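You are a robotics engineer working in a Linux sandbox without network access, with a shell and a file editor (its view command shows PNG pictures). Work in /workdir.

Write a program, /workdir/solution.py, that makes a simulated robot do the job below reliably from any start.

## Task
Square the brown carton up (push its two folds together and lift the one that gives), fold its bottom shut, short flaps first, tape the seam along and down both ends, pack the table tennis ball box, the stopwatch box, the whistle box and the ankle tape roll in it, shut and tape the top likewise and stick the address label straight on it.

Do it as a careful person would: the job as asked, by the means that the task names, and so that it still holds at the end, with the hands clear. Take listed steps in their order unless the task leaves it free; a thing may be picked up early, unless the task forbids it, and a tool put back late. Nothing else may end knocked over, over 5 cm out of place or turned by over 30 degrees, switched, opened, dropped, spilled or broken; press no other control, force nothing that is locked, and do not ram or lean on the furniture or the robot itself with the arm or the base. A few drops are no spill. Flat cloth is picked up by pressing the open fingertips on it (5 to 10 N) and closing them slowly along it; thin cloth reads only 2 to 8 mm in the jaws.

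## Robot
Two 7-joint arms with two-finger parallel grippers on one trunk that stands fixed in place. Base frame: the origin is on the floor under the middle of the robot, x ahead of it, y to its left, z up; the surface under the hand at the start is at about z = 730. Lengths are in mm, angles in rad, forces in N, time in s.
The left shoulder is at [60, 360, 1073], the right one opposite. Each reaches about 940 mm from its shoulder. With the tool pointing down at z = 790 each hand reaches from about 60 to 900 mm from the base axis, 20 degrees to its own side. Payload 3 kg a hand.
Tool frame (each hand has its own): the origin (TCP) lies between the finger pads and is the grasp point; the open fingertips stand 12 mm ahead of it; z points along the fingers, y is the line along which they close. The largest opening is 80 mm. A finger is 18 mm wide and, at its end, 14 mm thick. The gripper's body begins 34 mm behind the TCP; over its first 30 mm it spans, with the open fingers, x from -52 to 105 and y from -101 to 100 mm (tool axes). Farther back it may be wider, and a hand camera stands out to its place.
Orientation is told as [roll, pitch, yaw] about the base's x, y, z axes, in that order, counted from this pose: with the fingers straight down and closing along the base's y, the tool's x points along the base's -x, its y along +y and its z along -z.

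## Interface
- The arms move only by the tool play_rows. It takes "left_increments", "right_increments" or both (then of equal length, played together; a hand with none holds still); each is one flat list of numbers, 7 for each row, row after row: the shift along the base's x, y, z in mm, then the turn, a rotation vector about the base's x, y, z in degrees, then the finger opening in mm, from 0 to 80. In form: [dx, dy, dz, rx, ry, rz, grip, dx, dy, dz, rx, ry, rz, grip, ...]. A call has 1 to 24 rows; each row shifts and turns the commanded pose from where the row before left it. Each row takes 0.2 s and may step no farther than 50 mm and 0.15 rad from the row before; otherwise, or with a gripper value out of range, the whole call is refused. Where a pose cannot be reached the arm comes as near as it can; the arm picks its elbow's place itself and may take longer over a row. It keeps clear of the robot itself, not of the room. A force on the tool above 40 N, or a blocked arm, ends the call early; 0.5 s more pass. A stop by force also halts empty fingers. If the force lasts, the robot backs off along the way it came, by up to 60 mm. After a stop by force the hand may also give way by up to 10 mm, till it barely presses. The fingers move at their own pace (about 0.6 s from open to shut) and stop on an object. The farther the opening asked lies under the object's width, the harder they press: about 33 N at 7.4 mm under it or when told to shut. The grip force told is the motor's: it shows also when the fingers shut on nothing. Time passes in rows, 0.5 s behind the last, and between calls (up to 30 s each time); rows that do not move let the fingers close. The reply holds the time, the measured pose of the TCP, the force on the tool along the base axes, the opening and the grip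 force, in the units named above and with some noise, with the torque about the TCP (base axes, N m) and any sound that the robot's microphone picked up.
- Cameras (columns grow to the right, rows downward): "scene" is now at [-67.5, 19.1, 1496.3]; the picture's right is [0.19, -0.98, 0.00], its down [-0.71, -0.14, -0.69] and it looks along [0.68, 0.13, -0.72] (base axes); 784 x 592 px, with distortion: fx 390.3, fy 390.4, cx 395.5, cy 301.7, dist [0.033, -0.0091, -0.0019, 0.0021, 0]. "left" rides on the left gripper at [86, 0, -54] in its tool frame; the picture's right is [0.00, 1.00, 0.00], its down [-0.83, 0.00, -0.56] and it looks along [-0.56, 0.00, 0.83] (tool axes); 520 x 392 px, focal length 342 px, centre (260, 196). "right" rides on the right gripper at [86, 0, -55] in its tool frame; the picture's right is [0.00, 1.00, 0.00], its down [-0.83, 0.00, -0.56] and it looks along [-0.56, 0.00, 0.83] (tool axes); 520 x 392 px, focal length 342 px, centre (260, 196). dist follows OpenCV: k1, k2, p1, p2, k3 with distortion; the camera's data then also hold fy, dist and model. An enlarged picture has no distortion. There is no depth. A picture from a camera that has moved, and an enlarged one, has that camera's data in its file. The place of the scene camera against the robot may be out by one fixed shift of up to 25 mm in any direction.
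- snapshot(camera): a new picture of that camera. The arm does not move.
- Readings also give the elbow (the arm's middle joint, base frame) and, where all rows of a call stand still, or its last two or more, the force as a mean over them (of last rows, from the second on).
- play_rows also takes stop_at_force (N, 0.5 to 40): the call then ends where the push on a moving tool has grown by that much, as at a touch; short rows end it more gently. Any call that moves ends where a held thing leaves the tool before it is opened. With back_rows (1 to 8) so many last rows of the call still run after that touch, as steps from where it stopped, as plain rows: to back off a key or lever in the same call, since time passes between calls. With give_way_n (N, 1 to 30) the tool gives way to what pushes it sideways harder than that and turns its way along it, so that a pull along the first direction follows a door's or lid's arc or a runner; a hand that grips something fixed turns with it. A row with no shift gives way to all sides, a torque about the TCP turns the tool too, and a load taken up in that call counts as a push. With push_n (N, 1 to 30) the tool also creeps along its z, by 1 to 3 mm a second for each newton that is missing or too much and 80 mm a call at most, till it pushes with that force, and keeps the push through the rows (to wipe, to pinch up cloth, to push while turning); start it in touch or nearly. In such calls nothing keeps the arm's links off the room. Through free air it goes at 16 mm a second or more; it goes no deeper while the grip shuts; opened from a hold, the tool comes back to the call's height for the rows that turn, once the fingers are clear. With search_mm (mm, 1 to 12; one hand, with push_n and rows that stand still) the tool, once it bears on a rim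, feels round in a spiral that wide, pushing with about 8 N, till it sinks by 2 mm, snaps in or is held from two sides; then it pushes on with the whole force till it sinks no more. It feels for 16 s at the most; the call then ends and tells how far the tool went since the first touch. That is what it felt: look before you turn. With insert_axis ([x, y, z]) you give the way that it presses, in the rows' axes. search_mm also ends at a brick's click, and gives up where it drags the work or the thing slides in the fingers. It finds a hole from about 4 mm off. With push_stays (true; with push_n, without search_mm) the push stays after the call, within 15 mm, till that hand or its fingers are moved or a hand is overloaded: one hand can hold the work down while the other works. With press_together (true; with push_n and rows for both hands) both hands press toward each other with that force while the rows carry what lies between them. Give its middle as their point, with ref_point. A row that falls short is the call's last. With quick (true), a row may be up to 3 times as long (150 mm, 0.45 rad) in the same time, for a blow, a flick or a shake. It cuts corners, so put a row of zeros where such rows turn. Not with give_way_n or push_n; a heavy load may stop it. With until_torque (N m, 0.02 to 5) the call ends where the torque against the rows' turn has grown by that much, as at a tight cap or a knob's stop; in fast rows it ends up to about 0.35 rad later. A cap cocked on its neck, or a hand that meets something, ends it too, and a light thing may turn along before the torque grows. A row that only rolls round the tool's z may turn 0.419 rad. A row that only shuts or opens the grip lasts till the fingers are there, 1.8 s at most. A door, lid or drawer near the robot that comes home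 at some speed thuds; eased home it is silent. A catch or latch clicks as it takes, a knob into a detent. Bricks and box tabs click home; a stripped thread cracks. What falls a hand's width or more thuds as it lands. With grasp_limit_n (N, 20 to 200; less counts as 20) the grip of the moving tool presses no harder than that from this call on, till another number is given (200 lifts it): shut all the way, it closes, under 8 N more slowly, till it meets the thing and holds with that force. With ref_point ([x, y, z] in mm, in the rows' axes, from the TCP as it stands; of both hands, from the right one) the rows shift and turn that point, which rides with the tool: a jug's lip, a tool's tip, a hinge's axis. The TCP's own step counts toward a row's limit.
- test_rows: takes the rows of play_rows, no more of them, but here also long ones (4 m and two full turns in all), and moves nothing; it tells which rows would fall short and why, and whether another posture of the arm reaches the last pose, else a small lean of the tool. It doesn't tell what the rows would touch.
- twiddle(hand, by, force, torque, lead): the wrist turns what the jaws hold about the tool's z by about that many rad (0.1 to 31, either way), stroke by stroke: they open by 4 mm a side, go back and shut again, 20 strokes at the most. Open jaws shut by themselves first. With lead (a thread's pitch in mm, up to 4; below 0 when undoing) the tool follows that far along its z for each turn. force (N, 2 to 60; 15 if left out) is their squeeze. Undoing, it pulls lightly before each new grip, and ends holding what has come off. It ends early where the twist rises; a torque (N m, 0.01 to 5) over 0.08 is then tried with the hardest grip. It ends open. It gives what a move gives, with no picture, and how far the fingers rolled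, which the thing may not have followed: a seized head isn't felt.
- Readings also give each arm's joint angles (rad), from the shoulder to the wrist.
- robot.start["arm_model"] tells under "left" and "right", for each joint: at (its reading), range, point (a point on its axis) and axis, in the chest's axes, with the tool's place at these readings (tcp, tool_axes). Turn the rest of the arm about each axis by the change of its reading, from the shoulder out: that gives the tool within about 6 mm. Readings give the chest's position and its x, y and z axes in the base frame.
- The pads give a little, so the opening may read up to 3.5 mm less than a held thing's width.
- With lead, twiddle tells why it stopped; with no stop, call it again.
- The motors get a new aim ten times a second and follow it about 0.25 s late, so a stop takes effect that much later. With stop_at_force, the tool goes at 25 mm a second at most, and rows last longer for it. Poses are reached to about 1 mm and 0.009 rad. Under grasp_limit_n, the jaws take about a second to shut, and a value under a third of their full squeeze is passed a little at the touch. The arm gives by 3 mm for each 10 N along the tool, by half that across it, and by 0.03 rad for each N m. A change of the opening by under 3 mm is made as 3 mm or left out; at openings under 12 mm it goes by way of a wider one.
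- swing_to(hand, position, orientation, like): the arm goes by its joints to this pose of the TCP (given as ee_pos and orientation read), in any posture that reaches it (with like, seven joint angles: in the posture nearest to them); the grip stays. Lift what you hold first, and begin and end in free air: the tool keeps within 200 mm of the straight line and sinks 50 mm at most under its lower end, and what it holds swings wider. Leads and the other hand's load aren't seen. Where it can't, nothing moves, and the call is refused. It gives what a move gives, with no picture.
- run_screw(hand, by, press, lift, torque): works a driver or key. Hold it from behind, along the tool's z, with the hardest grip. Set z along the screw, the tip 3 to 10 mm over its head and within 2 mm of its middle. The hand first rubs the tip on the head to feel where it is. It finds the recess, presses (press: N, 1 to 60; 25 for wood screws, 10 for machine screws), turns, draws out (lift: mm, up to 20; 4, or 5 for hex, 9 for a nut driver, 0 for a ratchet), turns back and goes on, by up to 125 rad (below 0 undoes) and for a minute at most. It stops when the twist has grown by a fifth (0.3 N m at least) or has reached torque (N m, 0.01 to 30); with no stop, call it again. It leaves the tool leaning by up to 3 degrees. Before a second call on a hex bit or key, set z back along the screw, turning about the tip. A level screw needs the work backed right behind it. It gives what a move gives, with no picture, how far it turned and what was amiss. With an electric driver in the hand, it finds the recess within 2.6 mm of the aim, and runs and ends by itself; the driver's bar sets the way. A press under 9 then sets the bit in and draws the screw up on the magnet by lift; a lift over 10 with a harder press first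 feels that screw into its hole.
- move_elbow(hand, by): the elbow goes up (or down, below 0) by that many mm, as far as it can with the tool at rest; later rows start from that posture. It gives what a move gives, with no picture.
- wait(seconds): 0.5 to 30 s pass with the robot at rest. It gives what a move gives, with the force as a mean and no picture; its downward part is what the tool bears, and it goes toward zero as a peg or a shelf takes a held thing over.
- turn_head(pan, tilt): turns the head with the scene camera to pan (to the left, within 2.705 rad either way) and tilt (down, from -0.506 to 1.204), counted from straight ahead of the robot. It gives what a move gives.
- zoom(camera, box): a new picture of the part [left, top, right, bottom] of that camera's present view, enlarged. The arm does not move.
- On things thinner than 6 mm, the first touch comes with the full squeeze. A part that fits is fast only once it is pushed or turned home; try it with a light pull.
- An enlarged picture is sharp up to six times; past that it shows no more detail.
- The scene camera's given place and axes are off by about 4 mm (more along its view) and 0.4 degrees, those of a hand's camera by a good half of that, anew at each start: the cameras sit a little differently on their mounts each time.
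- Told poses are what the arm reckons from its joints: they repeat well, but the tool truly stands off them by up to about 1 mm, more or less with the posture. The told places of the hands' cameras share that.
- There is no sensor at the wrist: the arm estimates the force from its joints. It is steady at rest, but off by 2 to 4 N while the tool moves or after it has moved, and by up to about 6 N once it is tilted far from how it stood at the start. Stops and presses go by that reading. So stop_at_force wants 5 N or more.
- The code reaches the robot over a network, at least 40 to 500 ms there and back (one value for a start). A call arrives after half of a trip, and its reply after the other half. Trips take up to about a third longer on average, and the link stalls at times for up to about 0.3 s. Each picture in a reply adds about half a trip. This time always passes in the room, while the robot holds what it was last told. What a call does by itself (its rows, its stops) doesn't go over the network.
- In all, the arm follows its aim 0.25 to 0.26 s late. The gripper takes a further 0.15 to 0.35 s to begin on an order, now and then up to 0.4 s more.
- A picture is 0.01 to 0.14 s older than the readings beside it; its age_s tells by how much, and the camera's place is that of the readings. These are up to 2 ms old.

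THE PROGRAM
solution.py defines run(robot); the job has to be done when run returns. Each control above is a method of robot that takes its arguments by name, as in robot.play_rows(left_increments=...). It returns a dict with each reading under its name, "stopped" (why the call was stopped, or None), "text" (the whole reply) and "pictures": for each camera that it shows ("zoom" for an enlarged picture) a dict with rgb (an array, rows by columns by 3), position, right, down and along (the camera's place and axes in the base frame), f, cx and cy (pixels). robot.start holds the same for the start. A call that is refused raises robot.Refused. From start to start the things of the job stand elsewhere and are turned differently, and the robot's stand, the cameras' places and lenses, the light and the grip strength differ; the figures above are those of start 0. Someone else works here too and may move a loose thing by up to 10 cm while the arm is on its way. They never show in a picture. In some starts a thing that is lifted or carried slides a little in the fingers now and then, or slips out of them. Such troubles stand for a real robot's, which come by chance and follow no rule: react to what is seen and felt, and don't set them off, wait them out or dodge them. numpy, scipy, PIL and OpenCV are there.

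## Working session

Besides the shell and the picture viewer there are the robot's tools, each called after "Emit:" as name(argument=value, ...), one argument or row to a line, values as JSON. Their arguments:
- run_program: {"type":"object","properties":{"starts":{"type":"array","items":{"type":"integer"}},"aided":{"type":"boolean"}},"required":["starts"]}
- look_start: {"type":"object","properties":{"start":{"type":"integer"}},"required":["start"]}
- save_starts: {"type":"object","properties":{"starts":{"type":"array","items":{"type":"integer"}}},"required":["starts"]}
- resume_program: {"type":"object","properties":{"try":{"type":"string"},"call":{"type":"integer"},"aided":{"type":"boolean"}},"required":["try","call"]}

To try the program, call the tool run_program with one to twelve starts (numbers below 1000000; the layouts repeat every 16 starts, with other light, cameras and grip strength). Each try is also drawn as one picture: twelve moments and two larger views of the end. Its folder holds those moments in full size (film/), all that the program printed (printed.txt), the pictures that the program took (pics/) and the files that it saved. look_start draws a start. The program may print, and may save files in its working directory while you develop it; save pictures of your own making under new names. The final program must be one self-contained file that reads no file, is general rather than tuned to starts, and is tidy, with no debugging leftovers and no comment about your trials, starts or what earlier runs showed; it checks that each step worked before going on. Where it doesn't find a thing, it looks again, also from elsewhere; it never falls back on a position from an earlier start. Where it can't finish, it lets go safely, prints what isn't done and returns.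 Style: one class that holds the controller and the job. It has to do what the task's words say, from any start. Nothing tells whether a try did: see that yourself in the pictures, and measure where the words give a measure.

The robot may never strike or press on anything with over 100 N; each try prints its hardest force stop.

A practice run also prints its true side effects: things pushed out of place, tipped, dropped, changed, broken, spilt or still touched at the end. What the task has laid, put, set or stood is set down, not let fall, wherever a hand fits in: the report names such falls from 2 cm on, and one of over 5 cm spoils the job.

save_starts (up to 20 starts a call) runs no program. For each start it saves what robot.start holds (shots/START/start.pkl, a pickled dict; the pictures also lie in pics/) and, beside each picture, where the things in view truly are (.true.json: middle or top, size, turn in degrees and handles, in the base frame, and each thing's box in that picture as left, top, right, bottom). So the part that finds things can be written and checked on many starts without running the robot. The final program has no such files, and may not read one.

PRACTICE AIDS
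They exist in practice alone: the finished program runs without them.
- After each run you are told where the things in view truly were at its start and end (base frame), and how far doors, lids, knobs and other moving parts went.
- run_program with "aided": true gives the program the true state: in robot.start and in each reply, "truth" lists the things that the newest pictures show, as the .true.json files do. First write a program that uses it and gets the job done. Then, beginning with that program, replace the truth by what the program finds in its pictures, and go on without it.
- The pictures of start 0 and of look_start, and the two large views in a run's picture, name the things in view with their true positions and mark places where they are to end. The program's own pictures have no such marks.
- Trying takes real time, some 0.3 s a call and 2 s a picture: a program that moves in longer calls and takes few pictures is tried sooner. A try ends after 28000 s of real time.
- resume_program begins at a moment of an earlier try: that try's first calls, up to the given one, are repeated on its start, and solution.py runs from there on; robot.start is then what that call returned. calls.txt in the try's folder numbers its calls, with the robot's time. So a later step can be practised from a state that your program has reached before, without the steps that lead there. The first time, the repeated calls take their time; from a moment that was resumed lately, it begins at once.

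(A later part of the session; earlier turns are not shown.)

View /workdir/v/m.png

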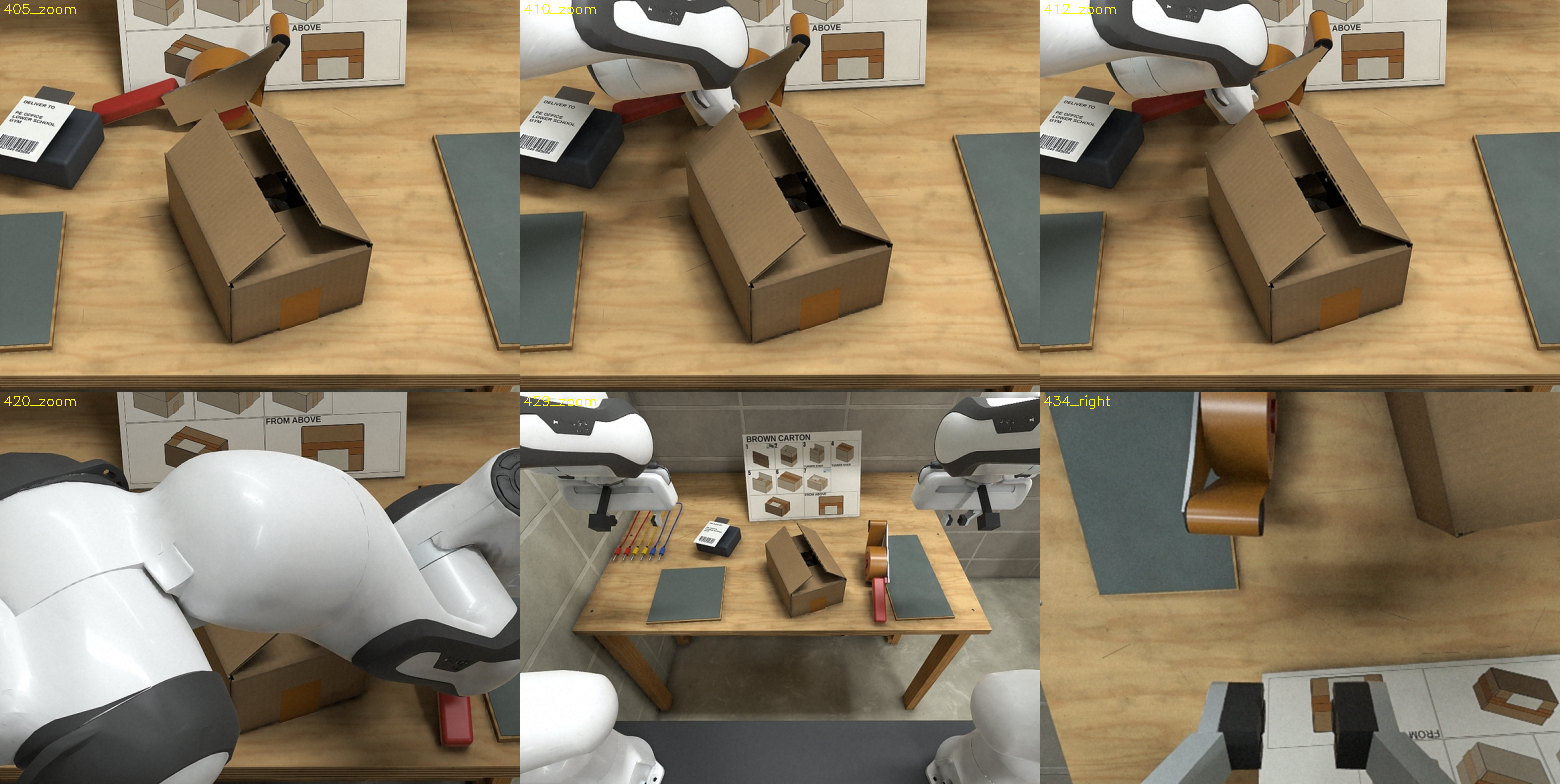

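```bash
cd /workdir && wc -l job.py && sed -n 1,520p job.py
```

```text
1484 job.py
"""Set up a flat carton, tape its bottom, pack it, tape its top and label it.

Poses are 4 x 4 matrices in the base frame; lengths are in mm and angles in degrees. The frame of the
standing carton lies midway between the creases of its upper short flaps, with x along the seam, away
from the robot. All things are found in the scene camera's pictures by fitting their edges.
"""
import itertools
from collections import namedtuple
from contextlib import suppress
from functools import partial

import cv2
import numpy as np
from scipy.ndimage import map_coordinates
from scipy.optimize import least_squares
from scipy.spatial.transform import Rotation

View = namedtuple("View", "rgb origin axes focal centre")
Fit = namedtuple("Fit", "score pose shear")
Good = namedtuple("Good", "name colour size lean height shove")
Rest = namedtuple("Rest", "pose grasp release")

TABLE = 730.0
BOARD = 740.0
LABEL_HEIGHT = 805.0
LABEL_SIZE = (114, 76, 0.3)
LABEL_SPOT = (0, 38, 6)
FLAT_SIZE = (384, 264, 40)
CREASE_UPTURNED = 908.0
CREASE_UPRIGHT = 829.0
SAFE_HEIGHT = 1050.0
SHOULDERS = {"left": (60, 360), "right": (60, -360)}
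WRIST_RANGE = (335.0, 750.0)  # Nearer to the shoulder or farther from it, the wrist has the elbow almost at a stop.
ELBOW_LIMIT = 365.0  # Farther out, the left elbow is raised to keep it off the wall.

# The hand only fits into the middle of the carton, so it leans to set a good down off the middle, with
# the TCP at the given height, and shoves it on with the back of a finger (first lean, last lean, height).
GOODS = (Good("table tennis ball box", "blue", (125, 42, 42), 20, 779, (-8, 0, 778)),
         Good("stopwatch box", "green", (85, 52, 30), -9, 778, (24, 6, 772)),
         Good("whistle box", "yellow", (60, 40, 28), 4, 773, None),
         Good("ankle tape roll", "white", (54, 54, 38), 0, 798, None))

HANDS = ("left", "right")
SIDES = (1, -1)
DOWN = np.diag([-1.0, 1.0, -1.0, 1.0])
HOME = {hand: np.array([[-1, 0, 0, 450], [0, 1, 0, 330 * side], [0, 0, -1, 1080], [0, 0, 0, 1.0]])
        for hand, side in zip(HANDS, SIDES)}
HOME_JOINTS = [-0.1, -0.45, 0.15, 2.5, 0.05, 1.1, 0.0]
BLACK_BOX = ((-41, 0, -64), (22, 32, 36))
HAND_PARTS = (BLACK_BOX, ((0, 0, -72), (44, 204, 76)), ((65, 0, -69), (92, 32, 32)), ((0, 0, -190), (90, 90, 160)))
CORNERS = np.array(list(itertools.product((-0.5, 0.5), repeat=3)))


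class Trouble(Exception):
    """A step did not go as it should."""


class Unseen(Trouble):
    """A thing is not in the pictures."""


class Slipped(Trouble):
    """A hand no longer feels what it held."""


# Geometry

def sin(degrees):
    return np.sin(np.radians(degrees))


def cos(degrees):
    return np.cos(np.radians(degrees))


def shift(x=0.0, y=0.0, z=0.0):
    pose = np.eye(4)
    pose[:3, 3] = x, y, z
    return pose


def turn(axis, degrees):
    pose = np.eye(4)
    i, j = {"x": (1, 2), "y": (2, 0), "z": (0, 1)}[axis]
    pose[i, i] = pose[j, j] = cos(degrees)
    pose[j, i], pose[i, j] = sin(degrees), -sin(degrees)
    return pose


def placed(x, y, z, yaw):
    return shift(x, y, z) @ turn("z", yaw)


def upright(azimuth):
    """Tool orientation with the fingers down and the camera toward the azimuth."""
    return turn("z", azimuth - 180) @ DOWN


def yaw_of(pose):
    return np.degrees(np.arctan2(pose[1, 0], pose[0, 0]))


def between(first, last, part):
    """The level pose that lies this part of the way from first to last."""
    swing = yaw_of(np.linalg.inv(first) @ last)
    return placed(*(first + (last - first) * part)[:3, 3], yaw_of(first) + swing * part)


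def apart(first, second):
    return np.linalg.norm((first - second)[:3, 3])


def apply(pose, points):
    return np.asarray(points, float) @ pose[:3, :3].T + pose[:3, 3]


def local(pose, points):
    return (np.asarray(points, float) - pose[:3, 3]) @ pose[:3, :3]


def grid(*axes):
    return np.stack(np.meshgrid(*axes, indexing="ij"), -1).reshape(-1, len(axes))


def block_points(pose, size):
    return apply(pose, grid(*[np.linspace(-side / 2, side / 2, int(side / 14) + 2) for side in size]))


def block_clearance(points, pose, size):
    """Distance from a block to the nearest of the points; below 0 if one lies inside."""
    beyond = np.abs(local(pose, points)) - np.divide(size, 2)
    return (np.linalg.norm(np.maximum(beyond, 0), axis=1) + np.minimum(beyond.max(1), 0)).min(initial=100)


def wrist_radius(hand, pose):
    return np.linalg.norm(apply(pose, (0, 0, -210))[:2] - SHOULDERS[hand])


def hand_clearance(points, pose, grip):
    points = points[np.linalg.norm(points - apply(pose, (0, 0, -100)), axis=1) < 200]
    fingers = [((0, side * (grip + thick) / 2, z), (19, thick, 12))
               for side in SIDES for thick, z in ((15, 6), (19, -6), (23, -18), (26, -30))]
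    return min(block_clearance(points, pose @ shift(*middle), size) for middle, size in (*HAND_PARTS, *fingers))


# Shapes of the things, as blocks (pose, size) and as short lines along their edges

def side_blocks(pose, long, upper=0, lower=0):
    """One wall with its lower and upper flap; x runs along the wall, y into the carton and z up."""
    length, half = (220, 51) if long else (160, 47)
    return [(pose, (length, 3.5, 2 * half))] + [
        (pose @ shift(z=end * half) @ turn("x", -end * angle) @ shift(z=end * 40.75), (length - 5, 3.5, 81.5))
        for end, angle in ((-1, lower), (1, upper))]


def flat_blocks():
    """The flat carton on the table, with x from the fold of the upper short wall to the other fold."""
    layer = (side_blocks(shift(-190, 0, -1) @ turn("y", -2) @ shift(80) @ turn("x", 90), False)
             + side_blocks(shift(80, 0, 4.5) @ turn("x", 90), True))
    return [(shift(z=6.3) @ turn("y", half) @ pose, size) for half in (0, 180) for pose, size in layer]


def carton_blocks(flaps, lower):
    """The standing carton, with its near, far, left and right upper flaps folded in by these angles."""
    blocks = []
    for yaw, long, angle in zip((-90, 90, 180, 0), (False, False, True, True), flaps):
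        blocks += side_blocks(turn("z", yaw) @ shift(0, -81.75 if long else -111.75, -47), long, angle, lower)
    return blocks


def gun_blocks(pose):
    """Handle, roll and roller of the tape gun; x runs from the middle of the handle toward the roller."""
    return [(pose @ shift(5), (128, 22, 28)), (pose @ shift(215, -25, 0), (70, 50, 56))] + [
        (pose @ shift(131, 25) @ turn("z", yaw), (106, 44, 54)) for yaw in (0, 45, 90, 135)]


def gun_grasp(pose):
    """The hand on the tape gun, leaning back so far that the handle's end bears on it and the gun cannot droop."""
    return pose @ shift(55) @ turn("y", -17) @ DOWN


# How the gun can lie, how it is grasped then, and from what pose over its place it falls toward lying flat.
GUN_RESTS = {"flat": Rest(shift(z=29), gun_grasp(np.eye(4)), np.eye(4)),
             "on its back": Rest(shift(z=32) @ turn("y", -20.5) @ turn("x", -90),
                                 shift(118, -8, -2) @ turn("x", 90) @ turn("y", -5) @ DOWN,
                                 shift(0, 40, 42) @ turn("x", -42)),
             "upside down": Rest(shift(z=28) @ turn("x", 180), shift(32) @ turn("x", 180) @ turn("y", -27) @ DOWN,
                                 shift(z=85) @ turn("y", 15) @ turn("x", -90))}


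def hidden(points, blocks, eye):
    result = np.zeros(len(points), bool)
    for pose, size in blocks:
        start = local(pose, points)
        way = local(pose, eye) - start + 1e-9
        half = np.divide(size, 2) - 0.1
        limits = np.array([(-half - start) / way, (half - start) / way])
        result |= np.maximum(limits.min(0).max(1), 0) < limits.max(0).min(1)
    return result


def block_lines(blocks, eye, spacing=6.0, others=()):
    """Short pieces of those edges of the blocks that neither they nor the others hide from the eye."""
    lines = []
    for pose, size in blocks:
        for first, last in itertools.combinations(CORNERS * size, 2):
            length = np.linalg.norm(last - first)
            if np.count_nonzero(last - first) == 1 and length > spacing:
                along = (last - first) / length
                points = first + np.outer(np.arange(spacing / 2, length, spacing), along)
                lines.append(apply(pose, np.stack([points, points + along], 1)))
    lines = np.concatenate(lines)
    return lines[~hidden(lines[:, 0], [*blocks, *others], eye)]


def circle_lines(x, y, z, radius):
    angles = np.arange(0, 360, 240 / radius)[:, None] + (0, 1)
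    return np.stack([x + radius * cos(angles), y + radius * sin(angles), np.full_like(angles, z)], -1)


def polygon_lines(corners):
    points = np.concatenate([np.linspace(first, last, int(np.linalg.norm(last - first) / 5), endpoint=False)
                             for first, last in zip(corners, np.roll(corners, -1, 0))])
    return np.stack([points, np.roll(points, -1, 0)], 1)


def gun_lines(rest, eye):
    """The gun's handle, with the hub and the roller or, from the other side, the plate and the rim of the roll."""
    eye = local(rest.pose, eye)
    rim = circle_lines(131, 25.3, 25.7, 54)
    if eye[2] > 0:
        lines = [rim, circle_lines(131, 25.3, 25.7, 36.6), circle_lines(237, -36, 27, 12)]
    else:
        plate = np.array([(55, 190, 233, 239, 159, 55), (-15, -30, -40, -31, 41, 41), (-28,) * 6]).T
        lines = [rim[(rim[:, 0, :2] - (131, 25.3)) @ eye[:2] > 0], polygon_lines(plate)]
    return apply(rest.pose, np.concatenate([*lines, block_lines([(shift(5), (126, 19, 27))], eye)]))


def box_lines(size, eye):
    return block_lines([(np.eye(4), size)], eye, 4)


def roll_lines(eye):
    foot = circle_lines(0, 0, -19, 27)
    return np.concatenate([circle_lines(0, 0, 19, 27), circle_lines(0, 0, 19, 14.5),
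                           foot[foot[:, 0, :2] @ eye[:2] > 27 ** 2]])


def good_lines(good, eye):
    return roll_lines(eye) if good.colour == "white" else box_lines(good.size, eye)


def toppled(good):
    """The box as it would lie on a long side."""
    length, width, height = good.size
    return good._replace(size=(length, height, width), height=good.height + width - height)


# Pictures

def make_view(picture, fix=(0, 0, 0, 0, 0, 0)):
    """A picture with its camera, moved by the shift and the rotation vector in fix."""
    axes = Rotation.from_rotvec(fix[3:], degrees=True).apply([picture[key] for key in ("right", "down", "along")])
    return View(np.ascontiguousarray(picture["rgb"]), np.add(picture["position"], fix[:3]), axes, picture["f"],
                np.array([picture["cx"], picture["cy"]]) - 0.5)


def project(view, points):
    seen = (points - view.origin) @ view.axes.T
    return seen[..., :2] / np.maximum(seen[..., 2:], 5) * view.focal + view.centre


def unproject(view, pixels, height):
    rays = (pixels - view.centre) / view.focal @ view.axes[:2] + view.axes[2]
    return view.origin + rays * (height - view.origin[2]) / rays[..., 2:]


def top_view(view, image, pose, xs, ys):
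    """The image resampled on the xy plane of the pose, with rows along xs and columns along ys."""
    pixels = project(view, apply(pose, grid(xs, ys, [0]))).reshape(len(xs), len(ys), 2)
    return cv2.remap(image, pixels.astype(np.float32), None, cv2.INTER_LINEAR)


def colour_mask(view, colour):
    red, green, blue = np.moveaxis(cv2.GaussianBlur(view.rgb.astype(np.float32), (0, 0), 1.0), 2, 0) + 6
    return {"blue": (red < 0.6 * blue) & (green < 0.8 * blue),
            "green": (red < 0.68 * green) & (blue < 0.82 * green),
            "yellow": (green - blue > 0.47 * red) & (green < 1.05 * red) & (green > 0.68 * red),
            "white": (np.minimum(red, blue) > 0.8 * np.maximum(red, green)) & (red > 80),
            "red": (green < 0.45 * red) & (green - blue < 0.14 * red),
            "brown": (blue < 0.72 * red) & (green > 0.55 * red) & (green < 0.95 * red)}[colour].astype(np.uint8)


def without_glare(view):
    return view._replace(rgb=view.rgb - (np.maximum(view.rgb.min(2, keepdims=True), 30) - 30))


def blobs(mask, smallest):
    """Outlines of the patches that are at least so many pixels wide, largest first."""
    outlines = cv2.findContours(mask, cv2.RETR_EXTERNAL, cv2.CHAIN_APPROX_NONE)[0]
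    disc = cv2.getStructuringElement(cv2.MORPH_ELLIPSE, (int(smallest) | 1,) * 2)
    solid = cv2.morphologyEx(cv2.drawContours(mask.copy(), outlines, -1, 1, -1), cv2.MORPH_OPEN, disc)
    outlines = cv2.findContours(solid, cv2.RETR_EXTERNAL, cv2.CHAIN_APPROX_NONE)[0]
    return [outline[:, 0] for outline in sorted(outlines, key=cv2.contourArea, reverse=True)]


def edge_maps(view):
    """For each of three blurs, the strength (0 to 1) of the picture's edges in eight directions."""
    image = cv2.GaussianBlur(view.rgb.astype(np.float32), (0, 0), 0.9)
    across, down = cv2.Sobel(image, -1, 1, 0) / 8, cv2.Sobel(image, -1, 0, 1) / 8
    slopes = np.array([np.linalg.norm(across * float(sin(angle)) - down * float(cos(angle)), axis=2)
                       for angle in np.arange(0, 180, 22.5)]) / (cv2.blur(image.mean(2), (41, 41)) + 25)
    slopes = np.maximum(slopes - np.roll(slopes, 4, 0), 0)
    slopes /= slopes + 0.04
    return {blur: np.array([cv2.GaussianBlur(layer, (0, 0), blur) for layer in slopes]) for blur in (4, 2, 0.7)}


def support(view, layers, lines, points):
    """Mean strength, at the points, of edges that run like the lines."""
    along = project(view, lines[:, 1]) - project(view, lines[:, 0])
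    layer = np.round(np.arctan2(along[:, 1], along[:, 0]) * 8 / np.pi) % 8
    columns, rows = np.moveaxis(project(view, points), -1, 0)
    return map_coordinates(layers, np.broadcast_arrays(layer, rows, columns), order=1).mean(-1)


def fit_lines(view, maps, lines, place, guess, steps, reach):
    """Score and parameters, within reach of the guess, at which place(parameters, points) puts the lines on edges."""
    best = np.array(guess, float)
    counts = np.ceil(np.divide(reach, steps))
    for blur, scale in ((4, 1), (2, 0.5), (0.7, 0.25), (0.7, 0.1), (0.7, 0.04)):
        now = np.stack([place(best[None], lines[:, end])[0] for end in (0, 1)], 1)
        trials = best + grid(*[np.arange(-count, count + 1) for count in counts]) * steps * scale
        scores = np.concatenate([support(view, maps[blur], now, place(part, lines[:, 0]))
                                 for part in np.array_split(trials, len(trials) // 300 + 1)])
        best, counts = trials[scores.argmax()], 2 * (counts > 0)
    return scores.max(), best


def fit_pose(view, maps, shape, pose, reach, swing, shear=0):
    """Slide, turn and shear a thing on its level, from the pose on; shape(eye) gives its lines."""
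    def place(trials, points):
        dx, dy, yaw, skew = trials.T[..., None]
        x, y = points[:, 0] + points[:, 1] * sin(skew), points[:, 1] * cos(skew)
        return np.stack(np.broadcast_arrays(dx + x * cos(yaw) - y * sin(yaw), dy + x * sin(yaw) + y * cos(yaw),
                                            points[:, 2] + pose[2, 3]), -1)

    lines = shape(local(pose, view.origin))
    step = 7 * np.linalg.norm(pose[:3, 3] - view.origin) / view.focal
    angle = np.degrees(step / np.linalg.norm(lines[:, 0, :2], axis=1).mean())
    score, (x, y, yaw, skew) = fit_lines(view, maps, lines, place, (*pose[:2, 3], yaw_of(pose), 0),
                                         (step, step, angle, 2 * angle), (reach, reach, swing, shear))
    return Fit(score, placed(x, y, pose[2, 3], yaw), skew)


def best_fit(fits):
    return max(fits, key=lambda fit: fit.score, default=Fit(0, None, 0))


def fit_black_box(view, tool):
    """Score, true place and pixel of the black box on a hand."""
    pose = tool @ shift(*BLACK_BOX[0])
    lines = block_lines([(pose, BLACK_BOX[1])], view.origin, 2)
    score, offset = fit_lines(view, edge_maps(view), lines,
                              lambda trials, points: points + (trials @ view.axes[:2])[:, None],
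                              (0, 0), (1.5, 1.5), (48, 48))
    return score, pose[:3, 3], project(view, pose[:3, 3] + offset @ view.axes[:2])


def flap_angle(view, maps, carton, flaps, lower, index):
    """The angle by which one upper flap is seen to be folded in; of two that look alike, the one expected."""
    def score(angle):
        blocks = [(carton @ pose, size)
                  for pose, size in carton_blocks([*flaps[:index], angle, *flaps[index + 1:]], lower)]
        lines = block_lines([blocks[3 * index + 2]], view.origin, others=blocks)
        weight = np.sqrt(len(lines)) * (1.4 if abs(angle - flaps[index]) < 7 else 1)
        return (support(view, maps[2], lines, lines[:, 0]) - 0.12) * weight if len(lines) else 0

    return max(range(-8, 92, 2), key=score)


def guess_flat(view):
    """Poses at which the flat carton may lie, told by the two dark slots between its flaps."""
    grey = view.rgb.mean(2).astype(np.float32)
    dark = np.minimum(1 - grey / (cv2.morphologyEx(grey, cv2.MORPH_CLOSE, np.ones((9, 9))) + 1), 0.4)
    layers = np.dstack([dark, colour_mask(view, "brown")])
    span = np.arange(-440, 441, 2.5)
    guesses = []
    for yaw in np.arange(-135, 45, 1.5):
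        pose = placed(570, -20, TABLE + 10, yaw)
        dark, brown = cv2.split(top_view(view, layers, pose, span, span))
        line = cv2.blur(dark, (13, 2))
        slots = np.min([np.roll(line, offset, 1) for offset in (-43, -29, 29, 43)], 0)
        score = (slots - cv2.blur(dark, (33, 3))) * (cv2.blur(brown, (95, 120)) > 0.85)
        row, column = np.unravel_index(score.argmax(), score.shape)
        guesses.append((score[row, column], pose @ shift(span[row] - 1, span[column], -10)))
    guesses.sort(key=lambda guess: -guess[0])
    return [slot @ turn("z", way) @ shift(30) for _, slot in guesses[:10] for way in (0, 180)]


def guess_gun(rest, level, view):
    """Places on the level at which the tape gun may rest in this way, told by the two ends of its red handle."""
    handle = apply(rest.pose, [(-58, 0, 0), (68, 0, 0)])
    guesses = []
    for outline in blobs(colour_mask(view, "red"), view.focal / 90)[:5]:
        middle, size, angle = cv2.minAreaRect(outline)
        angle += 90 * np.argmax(size)
        half = max(size) / 2 * np.array([cos(angle), sin(angle)])
        for ends in itertools.permutations((middle - half, middle + half)):
            back, front = (unproject(view, end, level + height) for end, height in zip(ends, handle[:, 2]))
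            yaw = np.degrees(np.arctan2(*(front - back)[1::-1]))
            if 100 < np.linalg.norm(front - back) < 200:
                guesses.append(placed(*(back + front)[:2] / 2, level, yaw) @ shift(-5))
    return guesses


def guess_label(view):
    """Pose at which the label may lie: a white patch with the dark feeder showing below it."""
    xs, ys = np.arange(380, 1000, 4.0), np.arange(-460, 461, 4.0)
    picture = top_view(view, view.rgb, shift(z=LABEL_HEIGHT), xs, ys).astype(np.float32)
    contrast = cv2.blur(picture[..., 2], (17, 27))[20:] - 1.5 * cv2.blur(picture[..., 0], (15, 7))[:-20]
    row, column = np.unravel_index(contrast.argmax(), contrast.shape)
    return [placed(xs[row + 20], ys[column], LABEL_HEIGHT, yaw) for yaw in (-30, 0, 30)]


def guess_box(view, colour, height):
    """Poses at which a box of this colour may stand, with its middle at the height."""
    mask = cv2.morphologyEx(colour_mask(view, colour), cv2.MORPH_CLOSE, np.ones((5, 5)))
    return [placed(*unproject(view, outline.mean(0), height), yaw)
            for outline in blobs(mask, view.focal / 80)[:3] for yaw in range(0, 180, 30)]


def guess_roll(view, height, xs, ys):
    """Pose at which the roll may stand, with its middle at the height: a white ring round a dark core."""
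    white = np.log(top_view(view, view.rgb.min(2), shift(z=height + 19), xs, ys) + np.float32(20))
    ring = np.min([np.roll(white, (round(10 * cos(angle)), round(10 * sin(angle))), (0, 1))
                   for angle in range(0, 360, 30)], 0)
    contrast = 1.5 * ring - cv2.dilate(white, np.ones((7, 7)))
    row, column = np.unravel_index(contrast.argmax(), contrast.shape)
    return [shift(xs[row], ys[column], height)]


def seen_off(view, good, pose):
    """How far from the pose a close picture shows a good."""
    span = np.arange(-110, 111, 2.0)
    if good.colour == "white":
        return apart(guess_roll(view, pose[2, 3], pose[0, 3] + span, pose[1, 3] + span)[0], pose)
    seen = cv2.morphologyEx(colour_mask(without_glare(view), good.colour), cv2.MORPH_OPEN, np.ones((7, 7)))
    outline = cv2.convexHull(project(view, apply(pose, CORNERS * good.size)).astype(np.int32))
    top = pose @ shift(z=good.size[2] / 2)
    patches = [np.argwhere(top_view(view, mask, top, span, span[30:-30]))
               for mask in (seen, cv2.fillConvexPoly(0 * seen, outline, 1))]
    if len(patches[0]) < len(patches[1]) / 10:
        return np.inf
    return np.linalg.norm(np.subtract(*(np.percentile(patch, (1, 99), axis=0).sum(0) for patch in patches)))


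def table_front(view):
    """The x of the table's near edge, where the bright wood begins."""
    xs = np.arange(100, 700, 2.0)
    wood = top_view(view, view.rgb[..., 0] * colour_mask(view, "brown"), shift(z=TABLE), xs, np.arange(-450, 451, 4.0))
    light = np.percentile(wood, 80, axis=1)
    return xs[np.argmax(light > 0.77 * np.percentile(light, 92))]


def table_side(view, front):
    """The y of the table's left edge, where the warm wood meets the grey wall."""
    ys = np.arange(520, 760, 2.0)
    picture = np.log(top_view(view, view.rgb, shift(z=TABLE), np.arange(front + 10, 700, 4.0), ys) + np.float32(5))
    warmth = np.percentile(picture[..., 0] - picture[..., 2], 75, axis=0)
    return ys[np.argmax(warmth[:-4] - warmth[4:]) + 2]


def table_clutter(view, front):
    """Points on the outlines of all that lies on the table and is not brown."""
    xs, ys = np.arange(front + 10, 1100, 3.0), np.arange(-560, 600, 3.0)
    covered = top_view(view, 1 - colour_mask(view, "brown"), shift(z=BOARD), xs, ys)
    covered = cv2.dilate(cv2.morphologyEx(covered, cv2.MORPH_OPEN, np.ones((7, 5))), np.ones((3, 3)))
    rows, columns = np.nonzero(covered - cv2.erode(covered, np.ones((3, 3))))
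    return np.column_stack([xs[rows], ys[columns], np.full(len(rows), BOARD)])[::2]


def bare_wood(view, pose):
    """Whether the picture shows the table, rather than a board or a good, at the place of the pose."""
    span = np.arange(-20, 21, 4.0)
    wood = colour_mask(view, "brown") * (1 - colour_mask(view, "yellow"))
    return top_view(view, wood, shift(*pose[:2, 3], BOARD), span, span).mean() > 0.6


def taped_part(view, pose, xs):
    """How much of the x axis of the pose is covered by tape, which is brighter or more orange than the card."""
    picture = np.log(cv2.blur(top_view(view, view.rgb, pose, xs, np.arange(-60, 61, 2.0)) + np.float32(5), (3, 3)))
    left, middle, right = (np.median(picture[:, start:start + 13], 1) for start in (0, 24, 48))
    red, _, blue = (middle - (left + right) / 2).T
    return np.mean(np.maximum(red, red - blue) > 0.12)


class Packer:
    """The controller of the two arms and the job that they do."""

    def __init__(self, robot):
        self.robot = robot
        self.state = robot.start
        self.aim = {hand: self.tool(hand) for hand in HANDS}
        self.grip = dict.fromkeys(HANDS, 80.0)
        self.taken_from = {}
        self.lifted = set()
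        self.first_place = {}
        self.fix = np.zeros(6)
        self.scene = None
        self.overview = None
        self.front = None
        self.wall = None
        self.clutter = None
        self.obstacles = {}
        self.site = None
        self.finger_room = 54
        self.carton = None
        self.shear = 0.0
        self.flaps = [0, 0, 0, 0]
```

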